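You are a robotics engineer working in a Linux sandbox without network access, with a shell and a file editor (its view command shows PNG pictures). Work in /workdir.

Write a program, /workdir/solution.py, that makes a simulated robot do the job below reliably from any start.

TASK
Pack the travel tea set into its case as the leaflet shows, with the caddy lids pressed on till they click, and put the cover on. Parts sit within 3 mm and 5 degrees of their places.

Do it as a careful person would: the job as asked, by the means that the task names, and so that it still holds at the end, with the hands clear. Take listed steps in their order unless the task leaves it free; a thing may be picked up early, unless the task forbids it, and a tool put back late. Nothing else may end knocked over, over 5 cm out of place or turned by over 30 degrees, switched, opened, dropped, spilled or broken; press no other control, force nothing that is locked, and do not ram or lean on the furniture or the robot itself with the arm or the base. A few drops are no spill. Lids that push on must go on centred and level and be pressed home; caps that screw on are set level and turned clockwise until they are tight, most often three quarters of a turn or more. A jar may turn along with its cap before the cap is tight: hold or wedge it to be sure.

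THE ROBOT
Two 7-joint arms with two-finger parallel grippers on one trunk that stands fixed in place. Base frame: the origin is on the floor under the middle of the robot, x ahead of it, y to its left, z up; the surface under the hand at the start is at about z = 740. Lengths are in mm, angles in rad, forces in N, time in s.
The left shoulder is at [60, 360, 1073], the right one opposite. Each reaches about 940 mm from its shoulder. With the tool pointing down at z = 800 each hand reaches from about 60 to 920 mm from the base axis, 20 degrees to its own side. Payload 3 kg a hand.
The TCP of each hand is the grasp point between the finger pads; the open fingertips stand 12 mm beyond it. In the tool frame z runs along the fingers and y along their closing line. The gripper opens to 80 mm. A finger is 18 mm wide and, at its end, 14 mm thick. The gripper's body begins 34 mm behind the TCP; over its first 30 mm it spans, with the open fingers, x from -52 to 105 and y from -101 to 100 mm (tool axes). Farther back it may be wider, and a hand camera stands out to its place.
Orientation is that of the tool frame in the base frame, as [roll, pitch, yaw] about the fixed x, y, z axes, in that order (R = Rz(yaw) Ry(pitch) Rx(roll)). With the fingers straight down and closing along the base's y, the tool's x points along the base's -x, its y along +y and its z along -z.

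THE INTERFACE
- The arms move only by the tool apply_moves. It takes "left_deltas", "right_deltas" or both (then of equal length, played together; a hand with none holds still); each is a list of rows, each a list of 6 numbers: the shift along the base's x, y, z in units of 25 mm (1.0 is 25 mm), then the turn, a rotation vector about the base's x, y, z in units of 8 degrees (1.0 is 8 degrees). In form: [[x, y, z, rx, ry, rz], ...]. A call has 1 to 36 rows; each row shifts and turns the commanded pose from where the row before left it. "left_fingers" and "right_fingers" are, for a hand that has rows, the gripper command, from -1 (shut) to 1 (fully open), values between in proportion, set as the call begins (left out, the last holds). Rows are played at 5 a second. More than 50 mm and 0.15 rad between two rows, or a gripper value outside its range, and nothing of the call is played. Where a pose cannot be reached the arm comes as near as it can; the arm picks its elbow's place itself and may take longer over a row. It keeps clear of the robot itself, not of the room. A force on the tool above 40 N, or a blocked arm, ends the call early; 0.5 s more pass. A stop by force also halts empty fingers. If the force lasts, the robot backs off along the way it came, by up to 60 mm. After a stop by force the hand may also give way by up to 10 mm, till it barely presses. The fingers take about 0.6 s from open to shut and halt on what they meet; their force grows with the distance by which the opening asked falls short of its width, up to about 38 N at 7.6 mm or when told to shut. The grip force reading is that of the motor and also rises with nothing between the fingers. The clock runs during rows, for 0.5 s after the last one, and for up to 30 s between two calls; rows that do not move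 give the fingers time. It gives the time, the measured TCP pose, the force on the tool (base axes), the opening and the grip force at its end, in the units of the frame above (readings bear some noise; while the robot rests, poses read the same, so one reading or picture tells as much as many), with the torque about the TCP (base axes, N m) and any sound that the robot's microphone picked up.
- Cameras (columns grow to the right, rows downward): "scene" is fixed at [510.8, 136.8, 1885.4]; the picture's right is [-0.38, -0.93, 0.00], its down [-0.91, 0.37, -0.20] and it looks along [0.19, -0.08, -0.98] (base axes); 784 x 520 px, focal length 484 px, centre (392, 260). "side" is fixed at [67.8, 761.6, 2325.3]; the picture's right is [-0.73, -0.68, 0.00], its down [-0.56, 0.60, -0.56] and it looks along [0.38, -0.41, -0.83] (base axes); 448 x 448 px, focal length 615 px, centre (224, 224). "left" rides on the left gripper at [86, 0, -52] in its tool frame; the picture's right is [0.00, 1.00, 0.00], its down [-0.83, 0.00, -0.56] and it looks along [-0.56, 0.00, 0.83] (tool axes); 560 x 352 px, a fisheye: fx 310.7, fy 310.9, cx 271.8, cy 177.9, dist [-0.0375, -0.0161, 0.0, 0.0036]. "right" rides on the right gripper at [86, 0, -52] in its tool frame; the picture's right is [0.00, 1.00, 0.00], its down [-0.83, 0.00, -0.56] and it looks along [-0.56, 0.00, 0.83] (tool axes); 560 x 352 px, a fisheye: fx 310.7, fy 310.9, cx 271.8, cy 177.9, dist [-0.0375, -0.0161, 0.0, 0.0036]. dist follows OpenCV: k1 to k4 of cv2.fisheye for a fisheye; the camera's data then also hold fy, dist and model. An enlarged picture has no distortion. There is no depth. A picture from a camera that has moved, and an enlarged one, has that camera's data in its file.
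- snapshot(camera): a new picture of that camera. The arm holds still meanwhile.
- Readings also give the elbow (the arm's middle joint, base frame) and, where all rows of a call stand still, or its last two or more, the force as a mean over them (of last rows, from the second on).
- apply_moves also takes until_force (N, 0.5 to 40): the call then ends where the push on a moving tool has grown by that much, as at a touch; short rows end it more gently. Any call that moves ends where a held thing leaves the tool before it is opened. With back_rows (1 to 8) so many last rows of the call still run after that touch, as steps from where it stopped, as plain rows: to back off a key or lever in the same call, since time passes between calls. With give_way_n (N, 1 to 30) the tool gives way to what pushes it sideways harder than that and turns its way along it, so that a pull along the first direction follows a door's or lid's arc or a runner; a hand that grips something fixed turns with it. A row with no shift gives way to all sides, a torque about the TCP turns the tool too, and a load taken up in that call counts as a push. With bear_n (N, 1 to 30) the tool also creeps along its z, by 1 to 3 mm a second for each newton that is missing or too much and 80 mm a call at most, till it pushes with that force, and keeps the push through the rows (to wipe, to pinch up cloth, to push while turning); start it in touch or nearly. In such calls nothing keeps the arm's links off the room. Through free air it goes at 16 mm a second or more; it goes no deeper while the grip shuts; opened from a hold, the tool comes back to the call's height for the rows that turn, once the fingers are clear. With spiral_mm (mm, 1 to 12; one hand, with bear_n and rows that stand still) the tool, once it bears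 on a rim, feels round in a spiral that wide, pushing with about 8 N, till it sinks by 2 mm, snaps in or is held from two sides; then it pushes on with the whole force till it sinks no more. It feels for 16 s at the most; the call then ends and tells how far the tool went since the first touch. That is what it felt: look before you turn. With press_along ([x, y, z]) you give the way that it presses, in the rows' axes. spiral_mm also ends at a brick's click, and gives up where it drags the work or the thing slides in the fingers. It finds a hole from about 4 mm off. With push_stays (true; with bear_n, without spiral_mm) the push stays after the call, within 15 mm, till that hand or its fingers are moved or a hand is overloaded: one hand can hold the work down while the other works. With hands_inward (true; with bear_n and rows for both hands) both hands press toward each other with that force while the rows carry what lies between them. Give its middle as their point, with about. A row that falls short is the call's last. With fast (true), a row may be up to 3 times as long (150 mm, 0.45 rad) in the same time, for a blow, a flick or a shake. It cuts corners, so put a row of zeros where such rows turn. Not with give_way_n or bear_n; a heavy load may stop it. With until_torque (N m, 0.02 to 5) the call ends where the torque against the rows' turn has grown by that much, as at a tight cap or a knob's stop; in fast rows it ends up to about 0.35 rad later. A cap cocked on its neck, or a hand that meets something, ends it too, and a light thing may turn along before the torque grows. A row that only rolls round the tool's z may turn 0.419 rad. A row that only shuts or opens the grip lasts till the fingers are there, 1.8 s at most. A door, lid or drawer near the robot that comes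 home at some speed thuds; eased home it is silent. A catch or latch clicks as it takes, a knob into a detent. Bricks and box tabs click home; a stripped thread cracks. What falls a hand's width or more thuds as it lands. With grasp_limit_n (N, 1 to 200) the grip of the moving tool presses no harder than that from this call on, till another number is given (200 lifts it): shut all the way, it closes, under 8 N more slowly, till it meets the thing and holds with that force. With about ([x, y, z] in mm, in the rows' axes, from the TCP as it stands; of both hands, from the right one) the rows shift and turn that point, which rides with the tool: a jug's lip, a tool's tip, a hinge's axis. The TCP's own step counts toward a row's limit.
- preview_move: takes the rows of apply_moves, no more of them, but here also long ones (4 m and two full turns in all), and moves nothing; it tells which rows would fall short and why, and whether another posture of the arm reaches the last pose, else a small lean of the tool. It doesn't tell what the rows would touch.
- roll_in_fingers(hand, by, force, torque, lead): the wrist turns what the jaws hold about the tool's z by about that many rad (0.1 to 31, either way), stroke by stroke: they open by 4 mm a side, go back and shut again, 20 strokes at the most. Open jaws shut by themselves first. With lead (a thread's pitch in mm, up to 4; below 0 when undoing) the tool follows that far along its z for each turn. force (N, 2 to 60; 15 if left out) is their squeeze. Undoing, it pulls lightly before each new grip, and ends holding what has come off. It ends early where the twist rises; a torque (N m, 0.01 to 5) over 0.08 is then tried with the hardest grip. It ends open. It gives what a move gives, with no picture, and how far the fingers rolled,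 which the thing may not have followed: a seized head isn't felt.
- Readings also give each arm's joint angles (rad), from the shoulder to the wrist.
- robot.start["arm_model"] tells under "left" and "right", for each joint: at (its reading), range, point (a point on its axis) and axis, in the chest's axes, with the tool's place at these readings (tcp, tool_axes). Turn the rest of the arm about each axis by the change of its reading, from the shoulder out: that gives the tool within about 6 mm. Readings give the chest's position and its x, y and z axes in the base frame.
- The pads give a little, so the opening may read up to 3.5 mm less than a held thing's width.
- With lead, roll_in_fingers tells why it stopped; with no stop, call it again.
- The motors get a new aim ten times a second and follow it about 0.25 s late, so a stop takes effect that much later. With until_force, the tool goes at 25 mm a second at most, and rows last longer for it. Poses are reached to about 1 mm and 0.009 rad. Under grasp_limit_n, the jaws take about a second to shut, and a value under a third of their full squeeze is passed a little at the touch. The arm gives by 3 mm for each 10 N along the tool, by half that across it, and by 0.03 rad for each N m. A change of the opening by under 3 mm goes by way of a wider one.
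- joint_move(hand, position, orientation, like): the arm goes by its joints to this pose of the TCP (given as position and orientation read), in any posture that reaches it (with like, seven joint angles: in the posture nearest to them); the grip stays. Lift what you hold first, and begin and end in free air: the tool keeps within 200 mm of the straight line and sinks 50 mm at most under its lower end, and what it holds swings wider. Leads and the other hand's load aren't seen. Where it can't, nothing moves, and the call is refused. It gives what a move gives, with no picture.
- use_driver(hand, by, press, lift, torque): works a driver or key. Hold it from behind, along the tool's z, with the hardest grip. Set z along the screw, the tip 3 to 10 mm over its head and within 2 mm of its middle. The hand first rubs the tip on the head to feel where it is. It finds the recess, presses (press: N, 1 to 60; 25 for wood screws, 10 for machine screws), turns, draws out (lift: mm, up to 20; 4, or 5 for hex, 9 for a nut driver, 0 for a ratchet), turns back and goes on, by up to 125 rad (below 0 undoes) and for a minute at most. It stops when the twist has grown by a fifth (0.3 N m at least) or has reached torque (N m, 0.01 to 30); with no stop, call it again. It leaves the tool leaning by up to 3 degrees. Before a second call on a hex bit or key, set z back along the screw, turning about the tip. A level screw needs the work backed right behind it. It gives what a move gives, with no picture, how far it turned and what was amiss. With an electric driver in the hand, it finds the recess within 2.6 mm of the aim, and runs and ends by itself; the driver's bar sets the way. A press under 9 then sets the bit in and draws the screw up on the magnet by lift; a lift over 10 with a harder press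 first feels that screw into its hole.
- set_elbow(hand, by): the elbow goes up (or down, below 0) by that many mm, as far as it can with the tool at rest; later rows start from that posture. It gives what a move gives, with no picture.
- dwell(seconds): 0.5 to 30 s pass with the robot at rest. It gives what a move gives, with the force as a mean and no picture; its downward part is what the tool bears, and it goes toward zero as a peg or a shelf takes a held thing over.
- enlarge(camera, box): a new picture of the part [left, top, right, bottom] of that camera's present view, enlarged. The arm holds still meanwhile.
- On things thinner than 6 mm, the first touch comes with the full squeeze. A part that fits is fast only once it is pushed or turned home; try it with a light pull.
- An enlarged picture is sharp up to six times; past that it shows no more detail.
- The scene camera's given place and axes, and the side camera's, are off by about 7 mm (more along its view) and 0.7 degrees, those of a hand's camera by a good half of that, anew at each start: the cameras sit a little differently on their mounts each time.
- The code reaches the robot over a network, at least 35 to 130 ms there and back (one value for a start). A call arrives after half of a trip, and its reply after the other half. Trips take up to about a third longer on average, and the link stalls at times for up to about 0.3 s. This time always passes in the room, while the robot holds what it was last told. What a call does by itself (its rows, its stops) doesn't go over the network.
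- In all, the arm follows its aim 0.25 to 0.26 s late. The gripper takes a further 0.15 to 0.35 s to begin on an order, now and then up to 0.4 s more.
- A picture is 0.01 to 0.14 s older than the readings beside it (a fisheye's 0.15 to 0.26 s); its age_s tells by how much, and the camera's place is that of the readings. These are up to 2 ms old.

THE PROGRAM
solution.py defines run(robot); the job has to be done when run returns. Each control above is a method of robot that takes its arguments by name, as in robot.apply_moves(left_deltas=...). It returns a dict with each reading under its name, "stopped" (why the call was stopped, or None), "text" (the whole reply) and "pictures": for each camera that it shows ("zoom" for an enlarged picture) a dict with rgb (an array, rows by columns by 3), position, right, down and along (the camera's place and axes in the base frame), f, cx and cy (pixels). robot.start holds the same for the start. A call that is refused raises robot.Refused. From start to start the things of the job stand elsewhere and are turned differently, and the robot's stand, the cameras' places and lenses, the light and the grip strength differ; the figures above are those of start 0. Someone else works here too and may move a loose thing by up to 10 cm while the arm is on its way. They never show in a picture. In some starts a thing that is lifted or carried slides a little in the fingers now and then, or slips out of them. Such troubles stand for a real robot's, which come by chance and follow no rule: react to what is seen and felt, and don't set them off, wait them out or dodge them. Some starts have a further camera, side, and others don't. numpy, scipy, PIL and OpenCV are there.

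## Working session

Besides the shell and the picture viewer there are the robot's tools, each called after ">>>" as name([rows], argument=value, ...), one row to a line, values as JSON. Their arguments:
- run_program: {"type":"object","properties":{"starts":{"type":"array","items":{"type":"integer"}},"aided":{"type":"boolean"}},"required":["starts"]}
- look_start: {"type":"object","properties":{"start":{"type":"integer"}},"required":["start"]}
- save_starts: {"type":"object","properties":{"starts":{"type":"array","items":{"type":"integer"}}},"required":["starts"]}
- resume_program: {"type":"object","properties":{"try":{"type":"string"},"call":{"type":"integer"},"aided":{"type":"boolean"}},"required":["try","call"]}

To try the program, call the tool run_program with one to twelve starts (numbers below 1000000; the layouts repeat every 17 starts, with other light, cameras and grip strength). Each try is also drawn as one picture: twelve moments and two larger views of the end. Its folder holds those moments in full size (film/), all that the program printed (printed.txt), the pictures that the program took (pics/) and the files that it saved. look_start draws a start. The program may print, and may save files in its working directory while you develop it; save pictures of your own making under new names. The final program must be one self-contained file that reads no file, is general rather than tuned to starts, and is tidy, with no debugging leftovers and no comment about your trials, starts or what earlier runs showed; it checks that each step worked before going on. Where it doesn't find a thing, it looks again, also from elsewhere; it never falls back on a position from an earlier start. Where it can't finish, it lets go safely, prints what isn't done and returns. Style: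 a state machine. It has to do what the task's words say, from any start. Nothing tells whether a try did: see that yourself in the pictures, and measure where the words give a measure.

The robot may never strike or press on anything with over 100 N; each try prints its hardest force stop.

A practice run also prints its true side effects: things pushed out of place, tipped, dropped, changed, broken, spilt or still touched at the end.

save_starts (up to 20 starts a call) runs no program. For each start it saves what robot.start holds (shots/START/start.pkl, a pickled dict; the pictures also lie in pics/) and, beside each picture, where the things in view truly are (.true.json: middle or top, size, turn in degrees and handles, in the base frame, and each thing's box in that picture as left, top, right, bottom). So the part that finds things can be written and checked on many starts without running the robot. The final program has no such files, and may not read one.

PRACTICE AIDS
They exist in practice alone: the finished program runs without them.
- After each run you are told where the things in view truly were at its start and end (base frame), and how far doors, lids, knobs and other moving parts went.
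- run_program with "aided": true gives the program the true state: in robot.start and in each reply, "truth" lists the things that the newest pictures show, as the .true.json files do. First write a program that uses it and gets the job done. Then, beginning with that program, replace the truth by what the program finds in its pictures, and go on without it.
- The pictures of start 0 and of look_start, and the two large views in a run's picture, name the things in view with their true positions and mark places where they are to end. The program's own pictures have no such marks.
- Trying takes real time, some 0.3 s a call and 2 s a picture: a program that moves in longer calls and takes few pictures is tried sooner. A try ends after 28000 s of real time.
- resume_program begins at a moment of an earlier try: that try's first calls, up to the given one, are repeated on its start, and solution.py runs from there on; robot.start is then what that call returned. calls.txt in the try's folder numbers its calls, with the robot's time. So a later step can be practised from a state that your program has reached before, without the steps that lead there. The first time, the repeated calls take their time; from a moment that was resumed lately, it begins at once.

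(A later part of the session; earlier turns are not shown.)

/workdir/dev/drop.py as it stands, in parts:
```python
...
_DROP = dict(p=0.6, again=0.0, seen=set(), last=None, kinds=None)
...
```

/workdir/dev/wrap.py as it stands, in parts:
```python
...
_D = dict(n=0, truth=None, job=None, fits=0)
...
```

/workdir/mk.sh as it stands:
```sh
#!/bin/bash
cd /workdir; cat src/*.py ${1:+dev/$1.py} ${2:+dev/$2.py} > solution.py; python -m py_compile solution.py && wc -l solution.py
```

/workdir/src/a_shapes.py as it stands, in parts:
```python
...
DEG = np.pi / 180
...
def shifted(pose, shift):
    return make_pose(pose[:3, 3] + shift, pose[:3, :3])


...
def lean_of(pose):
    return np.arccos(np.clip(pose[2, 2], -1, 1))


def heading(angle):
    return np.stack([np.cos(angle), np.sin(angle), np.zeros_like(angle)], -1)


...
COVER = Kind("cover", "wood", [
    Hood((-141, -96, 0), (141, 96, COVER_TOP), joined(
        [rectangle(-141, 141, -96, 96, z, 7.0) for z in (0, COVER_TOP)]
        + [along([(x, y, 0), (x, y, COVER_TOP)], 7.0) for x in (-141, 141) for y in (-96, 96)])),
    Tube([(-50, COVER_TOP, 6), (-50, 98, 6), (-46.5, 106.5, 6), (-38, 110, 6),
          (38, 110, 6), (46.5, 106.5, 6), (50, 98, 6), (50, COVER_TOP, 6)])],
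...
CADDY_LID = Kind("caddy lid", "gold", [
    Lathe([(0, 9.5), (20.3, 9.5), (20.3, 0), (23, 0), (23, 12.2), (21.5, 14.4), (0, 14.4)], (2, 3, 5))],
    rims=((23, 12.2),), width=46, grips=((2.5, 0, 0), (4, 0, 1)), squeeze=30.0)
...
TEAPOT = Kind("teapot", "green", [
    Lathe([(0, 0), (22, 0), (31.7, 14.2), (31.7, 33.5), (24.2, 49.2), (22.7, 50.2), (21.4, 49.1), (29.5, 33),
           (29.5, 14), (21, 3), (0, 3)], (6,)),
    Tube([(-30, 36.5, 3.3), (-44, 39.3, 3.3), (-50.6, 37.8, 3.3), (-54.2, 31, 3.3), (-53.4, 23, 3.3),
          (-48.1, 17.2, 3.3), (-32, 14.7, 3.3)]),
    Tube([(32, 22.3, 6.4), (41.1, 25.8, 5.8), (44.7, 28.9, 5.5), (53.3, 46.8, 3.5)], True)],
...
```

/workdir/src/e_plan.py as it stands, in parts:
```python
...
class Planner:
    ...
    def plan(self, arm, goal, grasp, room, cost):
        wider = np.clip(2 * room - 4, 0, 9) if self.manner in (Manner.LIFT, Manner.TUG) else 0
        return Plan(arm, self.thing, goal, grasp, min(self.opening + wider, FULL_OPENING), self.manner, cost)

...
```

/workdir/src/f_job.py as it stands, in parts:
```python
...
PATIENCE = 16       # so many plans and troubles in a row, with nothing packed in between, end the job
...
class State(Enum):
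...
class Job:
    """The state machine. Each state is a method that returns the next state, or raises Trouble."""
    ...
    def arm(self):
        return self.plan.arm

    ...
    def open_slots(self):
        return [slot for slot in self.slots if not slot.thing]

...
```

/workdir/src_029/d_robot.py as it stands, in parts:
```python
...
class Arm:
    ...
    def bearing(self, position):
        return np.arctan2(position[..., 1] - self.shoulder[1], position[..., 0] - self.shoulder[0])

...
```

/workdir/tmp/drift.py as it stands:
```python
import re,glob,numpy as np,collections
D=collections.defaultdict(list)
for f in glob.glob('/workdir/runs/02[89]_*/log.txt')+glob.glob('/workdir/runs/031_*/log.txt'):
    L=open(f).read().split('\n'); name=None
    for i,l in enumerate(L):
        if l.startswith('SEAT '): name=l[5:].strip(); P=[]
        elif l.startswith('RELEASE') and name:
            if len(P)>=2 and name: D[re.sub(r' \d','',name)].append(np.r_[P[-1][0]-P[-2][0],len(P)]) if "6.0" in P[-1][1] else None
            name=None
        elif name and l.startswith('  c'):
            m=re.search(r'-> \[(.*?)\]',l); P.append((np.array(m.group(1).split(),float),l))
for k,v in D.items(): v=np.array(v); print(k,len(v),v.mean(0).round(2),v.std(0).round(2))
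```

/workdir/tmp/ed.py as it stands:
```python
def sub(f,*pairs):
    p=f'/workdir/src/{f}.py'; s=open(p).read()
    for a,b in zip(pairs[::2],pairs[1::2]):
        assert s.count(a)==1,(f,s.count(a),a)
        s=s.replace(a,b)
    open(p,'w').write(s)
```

```bash
cd /workdir && sed -i "s/elif name and l.startswith('  c'):/elif name and l.startswith('  c') and '->' in l:/" tmp/drift.py && python tmp/drift.py; for s in 147 154 156; do awk '/^CARRY infuser$/,/^## infuser \[/' runs/031_start$s/log.txt | cut -c1-200; done;  awk '/^CARRY teapot lid$/,/^## teapot lid \[/' runs/031_start156/log.txt | cut -c1-200
```

```text
scoop 31 [  0.26   0.12 -10.09   4.1 ] [0.36 0.45 0.54 1.4 ]
lower cup 107 [ 0.2  -0.15 -7.29  4.3 ] [0.53 0.53 0.62 1.52]
upper cup 112 [ 0.32 -0.18 -3.29  6.68] [0.5  0.54 0.63 1.94]
blue caddy 35 [  0.47   0.26 -21.14   4.51] [0.67 0.62 0.57 1.5 ]
red caddy 34 [  0.23   0.17 -21.09   4.03] [0.55 0.68 0.45 1.54]
lid of the blue caddy 33 [  0.3    0.12 -10.92   4.27] [0.44 0.63 2.6  1.58]
lid of the red caddy 34 [  0.31   0.08 -11.71   4.21] [0.51 0.57 1.67 1.49]
pitcher 37 [  0.3    0.15 -20.2    3.95] [0.6  0.49 0.71 1.56]
teapot 34 [ 0.44  0.25 -8.69  4.35] [0.57 0.43 0.52 1.62]
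strainer 35 [ 0.27  0.08 -3.27  6.29] [0.42 0.32 0.48 1.88]
infuser 37 [ 0.21 -0.04 -2.88  6.38] [0.35 0.45 0.58 1.65]
teapot lid 41 [ 0.28  0.16 -2.84  6.1 ] [0.4  0.4  0.66 2.05]
cover 35 [ 0.28 -0.05 -2.81  4.69] [0.45 0.4  0.36 1.26]
CARRY infuser
  c325 t654.4 r n26 d[-107.   434.2   81.6] -> [814.5   0.1 873.4] ytl[ 36.2 -26.    0.3] F[-0.8 -0.1 -0.4] w46.5 g17.7 j[0.3, 1.0, 0.2]   
  f083_carry_infuser c326 HELD m0.73 at[818.    2.8 821.8] yaw35.76 lean0.4 moved[ 2.4  1.5 -0.5] [-0.1  0.1  0. ]
## held f083_carry_infuser m0.73 [ 2.4  1.5 -0.5] [-0.1  0.1  0. ]
  f084_carry_case c326 ok=True m0.86 at[762.9 -64.4 740.3] yaw-91.69 lean0.0 moved[-0.1  0.1 -0. ] [-0.   0.  -0.2]
  f085_carry_teapot c326 ok=True m0.84 at[816.3   0.8 758.3] yaw-92.11 lean0.0 moved[-0.1 -0.1  0. ] [ 0.  -0.  -0.2]
SEAT infuser
  c327 t657.9 r n3 d[ -2.7  -2.2 -12.1] -> [812.2  -2.5 860.6] ytl[ 36.1 -26.2  -0.2] F[ 0.   0.6 -0.2] w46.5 g18.0 j[0.3, 1.0, 0.2] {'until_force': 8.0}  
  c328 t658.9 r n2 d[-0.4  0.5  0.7] -> [811.3  -1.6 861.6] ytl[ 36.1 -26.2  -0.2] F[0.4 0.4 0.7] w46.5 g18.0 j[0.3, 1.0, 0.2]   
  c329 t659.9 r n2 d[ 0.5 -0.4 -0.3] -> [812.2  -2.1 861.3] ytl[ 36.1 -26.2  -0.2] F[-0.6 -0.3 -0.6] w46.5 g17.5 j[0.3, 1.0, 0.2]   
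  c330 t662.5 r n10 d[  0.    0.  -32.9] -> [811.7  -2.9 827.7] ytl[ 36.1 -26.2  -0.2] F[ 0.3 -0.4 -0.3] w46.5 g17.8 j[0.3, 1.1, 0.2] {'until_force': 6.0}  
  c331 t663.5 r n2 d[0.1 0.9 0.7] -> [811.9  -1.7 828.5] ytl[ 36.1 -26.2  -0.2] F[-0.1  0.1  0.8] w46.5 g18.3 j[0.3, 1.1, 0.2]   
  c332 t664.6 r n3 d[ 0.   0.  -5.6] -> [811.7  -1.6 825.4] ytl[ 36.1 -26.4  -0.3] F[-1.1  0.1  3.2] w46.5 g17.9 j[0.3, 1.1, 0.2] {'until_force': 6.0}  
RELEASE infuser
  c333 t666.2 r n4 d[0. 0. 0.] -> [811.7  -1.5 823.3] ytl[ 36.6 -26.4  -0.3] F[-0.9 -0.4 -0.1] w53.5 g0.1 j[0.3, 1.1, 0.2] {'right_fingers': 0.33000000000000007}  
  c334 t667.8 r n5 d[ 0.   0.  38.8] -> [810.4  -1.8 861.6] ytl[ 36.6 -26.4  -0.3] F[ 0.1 -0.6 -0.7] w53.5 g0.0 j[0.3, 1.0, 0.2]   
VERIFY infuser
  f086_verify_case c335 ok=True m0.73 at[762.4 -64.9 740.3] yaw-91.76 lean0.0 moved[-0.5 -0.5 -0. ] [-0.   0.  -0.1]
  f087_verify_infuser c335 ok=True m0.89 at[815.3   0.9 773.8] yaw35.99 lean0.0 moved[-0.3  0.4 -0. ] [-0.  0.  0.]
## infuser [-1.4  0.9  0. ] 0.0 127.8 m0.89 
CARRY infuser
  c307 t583.5 r n23 d[-111.4  360.    82.3] -> [789.   -5.9 875.4] ytl[ 37.9 -20.3  -0. ] F[-0.2  0.   0. ] w46.7 g21.2 j[0.3, 0.9, 0.2]   
  f079_carry_infuser c308 HELD m0.83 at[790.8  -4.5 824. ] yaw30.51 lean0.3 moved[ 0.3  0.8 -0.1] [-0.1  0.1 -0. ]
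  f080_carry_case c308 ok=True m0.90 at[741.5 -69.8 740.3] yaw-89.79 lean0.0 moved[ 0.4  0.4 -0. ] [-0. -0.  0.]
  f081_carry_teapot c308 ok=True m0.71 at[791.3  -2.4 758.3] yaw-90.01 lean0.0 moved[0.1 0.1 0. ] [-0.   0.  -0.1]
SEAT infuser
  c309 t587.2 r n3 d[  0.5   1.2 -14.9] -> [789.9  -4.2 859.9] ytl[ 37.4 -20.2   0.1] F[ 0.6  0.4 -0.5] w46.7 g21.2 j[0.3, 0.9, 0.2] {'until_force': 8.0}  
  c310 t588.2 r n2 d[-0.3 -0.3  0.6] -> [789.7  -4.4 860.7] ytl[ 37.4 -20.2   0.1] F[ 0.2 -0.2 -0.1] w46.7 g21.3 j[0.3, 0.9, 0.2]   
  c311 t590.8 r n10 d[  0.    0.  -32.5] -> [790.1  -3.4 829. ] ytl[ 37.4 -20.2   0.1] F[ 0.5 -0.9 -0.6] w46.7 g21.0 j[0.3, 1.0, 0.2] {'until_force': 6.0}  
  c312 t591.8 r n2 d[-0.5 -1.1 -0.8] -> [789.8  -4.6 829. ] ytl[ 37.4 -20.2   0.1] F[-0.6  0.  -0.2] w46.7 g21.1 j[0.3, 1.0, 0.2]   
  c313 t592.8 r n2 d[-0.2  0.1 -0.8] -> [790.1  -4.4 828. ] ytl[ 37.4 -20.2   0.1] F[-0.2 -0.6  0.5] w46.7 g20.7 j[0.3, 1.0, 0.2]   
  c314 t594.4 r n3 d[ 0.   0.  -5.3] -> [789.9  -4.9 825.7] ytl[ 37.6 -20.5   0.2] F[0.3 0.6 0.2] w46.7 g21.0 j[0.3, 1.0, 0.2] {'until_force': 6.0} STOP row 3 (right hand): the force on the tool chang
RELEASE infuser
  c315 t596.8 r n4 d[0. 0. 0.] -> [789.9  -4.9 825.7] ytl[ 37.6 -20.5   0.2] F[-0.3  0.   0.5] w53.9 g0.1 j[0.3, 1.0, 0.2] {'right_fingers': 0.33000000000000007}  
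  c316 t598.4 r n5 d[ 0.   0.  36.4] -> [790.3  -5.4 862.5] ytl[ 37.6 -20.5   0.2] F[ 0.8 -0.3 -0.1] w53.9 g0.0 j[0.3, 0.9, 0.2]   
VERIFY infuser
  f082_verify_case c317 ok=True m0.78 at[741.3 -70.  740.3] yaw-89.78 lean0.0 moved[-0.1 -0.2 -0. ] [-0.  0.  0.]
  f083_verify_infuser c317 ok=True m0.84 at[792.7  -2.8 773.8] yaw30.17 lean0.0 moved[1.5 0.3 0. ] [ 0.  0. -0.]
## infuser [-1.   1.6  0. ] 0.0 119.9 m0.84 
CARRY infuser
  c340 t629.4 r n27 d[-87.2 467.1  81.2] -> [823.9  -6.  872.3] ytl[ 31.5 -26.   -0. ] F[ 1.  -0.6  0.1] w47.6 g21.9 j[0.3, 1.0, 0.1]   
  f087_carry_infuser c341 HELD m0.82 at[825.3  -5.3 819.5] yaw31.29 lean0.2 moved[ 0.2  0.4 -1.3] [-0.1  0.1 -0. ]
  f088_carry_case c341 ok=True m0.92 at[768.8 -64.8 740.4] yaw-96.14 lean0.0 moved[ 0.4  0.1 -0. ] [ 0. -0. -0.]
  f089_carry_teapot c341 ok=True m0.74 at[826.3  -3.8 758.4] yaw-96.82 lean0.0 moved[-0.1 -0.1  0. ] [ 0.  0. -0.]
SEAT infuser
  c342 t632.8 r n2 d[  0.4   0.8 -10.3] -> [824.3  -4.2 862.7] ytl[ 31.5 -26.   -0. ] F[-0.5 -0.4 -0.1] w47.6 g21.9 j[0.3, 1.0, 0.1] {'until_force': 8.0}  
  c343 t633.8 r n2 d[ 0.1 -0.8 -0.7] -> [823.5  -4.7 862. ] ytl[ 31.5 -26.   -0. ] F[ 0.5 -0.3  0.2] w47.6 g21.7 j[0.3, 1.0, 0.1]   
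  c344 t634.8 r n2 d[ 0.9 -0.3  0. ] -> [824.7  -5.3 861.4] ytl[ 31.5 -26.   -0. ] F[-1.   0.2  0.2] w47.6 g22.7 j[0.3, 1.0, 0.1]   
  c345 t635.8 r n2 d[-0.3  0.3  0.6] -> [824.3  -4.3 862.8] ytl[ 31.5 -26.   -0. ] F[ 0.  -0.1 -0.1] w47.6 g21.7 j[0.3, 1.0, 0.1]   
  c346 t636.7 r n2 d[ 0.1 -0.7 -0.8] -> [825.2  -3.9 861.4] ytl[ 31.5 -26.   -0. ] F[-0.3 -0.2 -0.1] w47.6 g22.1 j[0.4, 1.0, 0.1]   
  c347 t639.3 r n10 d[  0.    0.  -31.7] -> [824.6  -4.7 829.6] ytl[ 31.5 -26.   -0. ] F[ 0.9 -0.5 -0.6] w47.6 g22.1 j[0.4, 1.1, 0.1] {'until_force': 6.0}  
  c348 t640.5 r n3 d[ 0.   0.  -5.4] -> [825.7  -5.4 826.8] ytl[ 31.5 -26.1   0. ] F[-0.6  0.4  2.8] w47.6 g22.2 j[0.4, 1.1, 0.1] {'until_force': 6.0}  
RELEASE infuser
  c349 t642.2 r n4 d[0. 0. 0.] -> [825.8  -5.  824.8] ytl[ 31.5 -26.1   0. ] F[ 0.2  0.4 -1. ] w52.6 g0.1 j[0.4, 1.1, 0.1] {'right_fingers': 0.33000000000000007}  
  c350 t643.8 r n5 d[ 0.   0.  37.4] -> [824.4  -5.7 861.3] ytl[ 31.5 -26.1   0. ] F[-1.   0.1  0.3] w52.6 g0.1 j[0.3, 1.0, 0.1]   
VERIFY infuser
  f090_verify_case c351 ok=True m0.92 at[768.8 -64.9 740.4] yaw-96.13 lean0.0 moved[-0.  -0.1 -0. ] [-0.  0.  0.]
  f091_verify_infuser c351 ok=True m0.86 at[827.5  -4.7 773.9] yaw31.40 lean0.0 moved[ 1.7 -0.3  0. ] [ 0. -0. -0.]
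## infuser [-0.2  2.   0. ] 0.0 127.5 m0.86 
CARRY teapot lid
  c359 t659.0 r n19 d[-20.6 280.3  90.7] -> [825.6  -3.4 862.7] ytl[ 46.3 -20.   -0.1] F[-0.1  0.3 -0.5] w12.8 g22.1 j[0.3, 1.1, 0.2]   
  f093_carry_teapot_lid c360 HELD m0.88 at[826.3  -3.4 832. ] yaw1.70 lean0.5 moved[-0.7 -0.2  0.5] [ 0. -0.  0.]
  f094_carry_case c360 ok=True m0.87 at[768.7 -65.  740.4] yaw-96.21 lean0.0 moved[-0.1 -0.1  0. ] [ 0.  -0.  -0.1]
  f095_carry_infuser c360 ok=True m0.81 at[827.7  -4.6 773.9] yaw31.32 lean0.0 moved[0.2 0.2 0. ] [-0.  0. -0.]
SEAT teapot lid
  c361 t661.5 r n2 d[  0.9  -1.1 -11.8] -> [825.8  -4.1 851.3] ytl[ 45.8 -19.4  -0.2] F[-0.7  0.2 -0.5] w12.8 g21.9 j[0.3, 1.1, 0.2] {'until_force': 8.0}  
  c362 t662.5 r n2 d[ 0.7 -0.3 -0.4] -> [827.   -5.2 850.5] ytl[ 45.8 -19.3  -0.2] F[-0.3  0.6  0. ] w12.8 g21.8 j[0.3, 1.1, 0.2]   
  c363 t663.5 r n2 d[-0.5  0.8  0.4] -> [827.   -5.  851.8] ytl[ 45.8 -19.4  -0.2] F[ 0.  -0.2 -0.4] w12.8 g22.0 j[0.3, 1.1, 0.2]   
  c364 t664.5 r n2 d[-0.5  0.6 -0.9] -> [826.3  -5.4 850.6] ytl[ 45.8 -19.4  -0.2] F[-0.2  0.  -1.5] w12.8 g22.4 j[0.3, 1.1, 0.2]   
  c365 t665.5 r n2 d[0.2 1.  0.3] -> [826.4  -3.8 851.1] ytl[ 45.8 -19.3  -0.2] F[ 0.4 -0.2 -0.5] w12.8 g22.1 j[0.3, 1.1, 0.2]   
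  c366 t666.6 r n3 d[ 0.  0. -6.] -> [826.3  -4.  845.1] ytl[ 45.8 -19.3  -0.2] F[ 0.8 -0.2  0. ] w12.8 g21.9 j[0.3, 1.2, 0.2] {'until_force': 6.0}  
  c367 t668.0 r n3 d[ 0.   0.  -5.5] -> [827.   -3.8 842.1] ytl[ 45.8 -19.4  -0.2] F[ 0.3  0.5 -0.4] w12.8 g23.0 j[0.3, 1.2, 0.2] {'until_force': 6.0} STOP row 3 (right hand): the force on the tool ch
RELEASE teapot lid
  c368 t669.8 r n4 d[0. 0. 0.] -> [827.   -3.8 842. ] ytl[ 45.8 -19.4  -0.2] F[ 0.2  0.7 -0.2] w18.7 g0.1 j[0.3, 1.2, 0.2] {'right_fingers': -0.525}  
  c369 t671.4 r n5 d[ 0.  0. 40.] -> [826.8  -4.7 881.1] ytl[ 45.8 -19.4  -0.2] F[ 0.3  0.4 -0.2] w18.7 g0.1 j[0.3, 1.1, 0.2]   
VERIFY teapot lid
  f096_verify_case c370 ok=True m0.89 at[769.  -64.7 740.4] yaw-96.16 lean0.0 moved[0.3 0.3 0. ] [ 0.  -0.   0.1]
  f097_verify_teapot_lid c370 ok=True m0.53 at[827.8  -3.8 811.4] yaw1.37 lean0.0 moved[0.7 0.9 0. ] [ 0. -0. -0.]
## teapot lid [-0.9  1.9 -0. ] 0.0 97.5 m0.53 
CARRY teapot lid
  c389 t722.5 r n4 d[-1.  -0.2 19.7] -> [827.2  -6.4 861.5] ytl[ 31.5 -20.1   0.1] F[ 0.5 -0.3 -0.5] w13.1 g21.6 j[0.3, 1.1, 0.2]   
  f108_carry_teapot_lid c390 HELD m0.57 at[828.6  -4.7 831.5] yaw1.21 lean0.0 moved[ 0.4  0.  -0. ] [ 0. -0. -0.]
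  f109_carry_case c390 ok=True m0.90 at[768.6 -64.8 740.4] yaw-96.14 lean0.0 moved[ 0.2 -0.2 -0. ] [ 0.  -0.   0.2]
  f110_carry_infuser c390 ok=True m0.77 at[827.4  -4.5 773.9] yaw31.39 lean0.0 moved[-0.1 -0.2  0. ] [-0.  0. -0.]
SEAT teapot lid
  c391 t724.8 r n2 d[ -1.9   0.2 -11.4] -> [824.1  -5.6 849.2] ytl[ 31.5 -20.1   0.1] F[ 0.2  0.4 -1.3] w13.1 g22.5 j[0.3, 1.1, 0.1] {'until_force': 8.0}  
  c392 t725.8 r n2 d[ 1.2 -0.6  0.9] -> [825.2  -5.3 850.6] ytl[ 31.5 -20.1   0.1] F[-0.4  0.5 -0.4] w13.1 g21.8 j[0.3, 1.1, 0.1]   
  c393 t726.8 r n2 d[ 0.1 -0.9 -0.5] -> [825.8  -6.7 850.2] ytl[ 31.5 -20.1   0.1] F[-0.7  0.5 -0.6] w13.1 g21.5 j[0.3, 1.1, 0.2]   
  c394 t727.8 r n2 d[-0.5  0.5 -0.1] -> [825.2  -5.4 850.2] ytl[ 31.5 -20.1   0.1] F[ 0.1 -0.4  0.4] w13.1 g21.6 j[0.3, 1.1, 0.1]   
  c395 t728.8 r n2 d[ 0.1 -0.8 -0.1] -> [825.6  -6.5 850. ] ytl[ 31.5 -20.1   0.1] F[-0.4 -0.6 -1. ] w13.1 g21.5 j[0.3, 1.1, 0.2]   
  c396 t729.9 r n3 d[ 0.   0.  -5.7] -> [825.4  -6.5 844. ] ytl[ 31.5 -20.1  -0. ] F[-0.6 -0.1 -0.8] w13.1 g22.0 j[0.3, 1.1, 0.1] {'until_force': 6.0}  
  c397 t731.1 r n3 d[ 0.   0.  -5.2] -> [825.6  -6.4 841.3] ytl[ 31.5 -20.2   0.1] F[-0.8  0.9  3. ] w13.1 g21.7 j[0.3, 1.1, 0.1] {'until_force': 6.0}  
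RELEASE teapot lid
  c398 t732.9 r n4 d[0. 0. 0.] -> [825.5  -6.3 839.4] ytl[ 31.5 -20.2   0.1] F[0.3 0.2 0.2] w19.0 g0.1 j[0.3, 1.1, 0.1] {'right_fingers': -0.525}  
  c399 t734.5 r n5 d[ 0.   0.  42.6] -> [825.1  -5.1 882.6] ytl[ 31.5 -20.2   0.1] F[-0.2 -0.8  0.4] w19.0 g0.0 j[0.3, 1.0, 0.2]   
VERIFY teapot lid
  f111_verify_case c400 ok=True m0.89 at[769.  -64.9 740.4] yaw-96.17 lean0.0 moved[ 0.4 -0.  -0. ] [ 0. -0. -0.]
  f112_verify_teapot_lid c400 ok=True m0.59 at[827.3  -5.8 811.4] yaw1.18 lean0.0 moved[ 0.5 -1.3  0. ] [ 0. -0. -0.]
## teapot lid [1.  1.6 0. ] 0.0 97.4 m0.59 
```

```bash
cd /workdir && cp -r src src_031 && grep -l -E "^## teapot \[.*CORRECT" runs/*/log.txt; cd tmp && python - <<'E'
from ed import sub
sub("f_job", """NESTING = 9.0 """, """LEAD = 0.5          # a thing that is lowered and let go ends about so much farther from the shoulder
NESTING = 9.0 """,
'''        """The held thing's goal, turned as planned."""
        if not self.slot:
            return self.plan.goal
        goal = self.goal(self.slot)
''','''        """Where the held thing is aimed at: its goal, turned as planned."""
        if not self.slot:
            return self.plan.goal
        goal = self.goal(self.slot)
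        goal = shifted(goal, -LEAD * heading(self.arm.bearing(goal[:3, 3])))
''',
'''        if misfit < (1.0 if thing.kind in (CADDY_LID, COVER) else 0.8) or slot.corrections >= 2:
''','''        if misfit < {TEAPOT: 0.65, CADDY_LID: 1.0, COVER: 1.0}.get(thing.kind, 0.8) or slot.corrections >= 2:
''')
E
cd .. && grep -n "def heading" -A4 src/*.py
cat > dev/drv10.py <<'E'


# dev driver: caddies and lids only; lids are dropped on purpose until one lies upside down
exec(open("/workdir/dev/drop.py").read())
_DROP.update(p=1.0, again=1.0, kinds=[CADDY_LID]); _D["cap"] = 38; PATIENCE = 40
_init = Job.__init__
def _ini(self, robot):
    _init(self, robot)
    for s in self.slots: s.step -= 20 * (s.step in (5, 6))
    order = sorted(self.slots, key=lambda s: s.step)
    Job.open_slots = lambda self: [s for s in order if not s.thing]
    Job.case_plan = Job.early_plan = lambda self: None
    _ch = Job.choose
    def ch(self):
        if self.open_slots()[0].step > 0: return State.FINISH
        if any(t.kind is CADDY_LID and lean_of(t.pose) > 150 * DEG for t in self.loose) or _D["n"] > 330: _DROP.update(p=0.0, again=0.0)
        return _ch(self)
    Job.choose = ch
Job.__init__ = _ini
E
./mk.sh wrap drv10
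```

```text
runs/025_start100/log.txt
src/a_shapes.py:83:def heading(angle):
src/a_shapes.py-84-    return np.stack([np.cos(angle), np.sin(angle), np.zeros_like(angle)], -1)
src/a_shapes.py-85-
src/a_shapes.py-86-
src/a_shapes.py-87-def along(corners, spacing):
2424 solution.py
```

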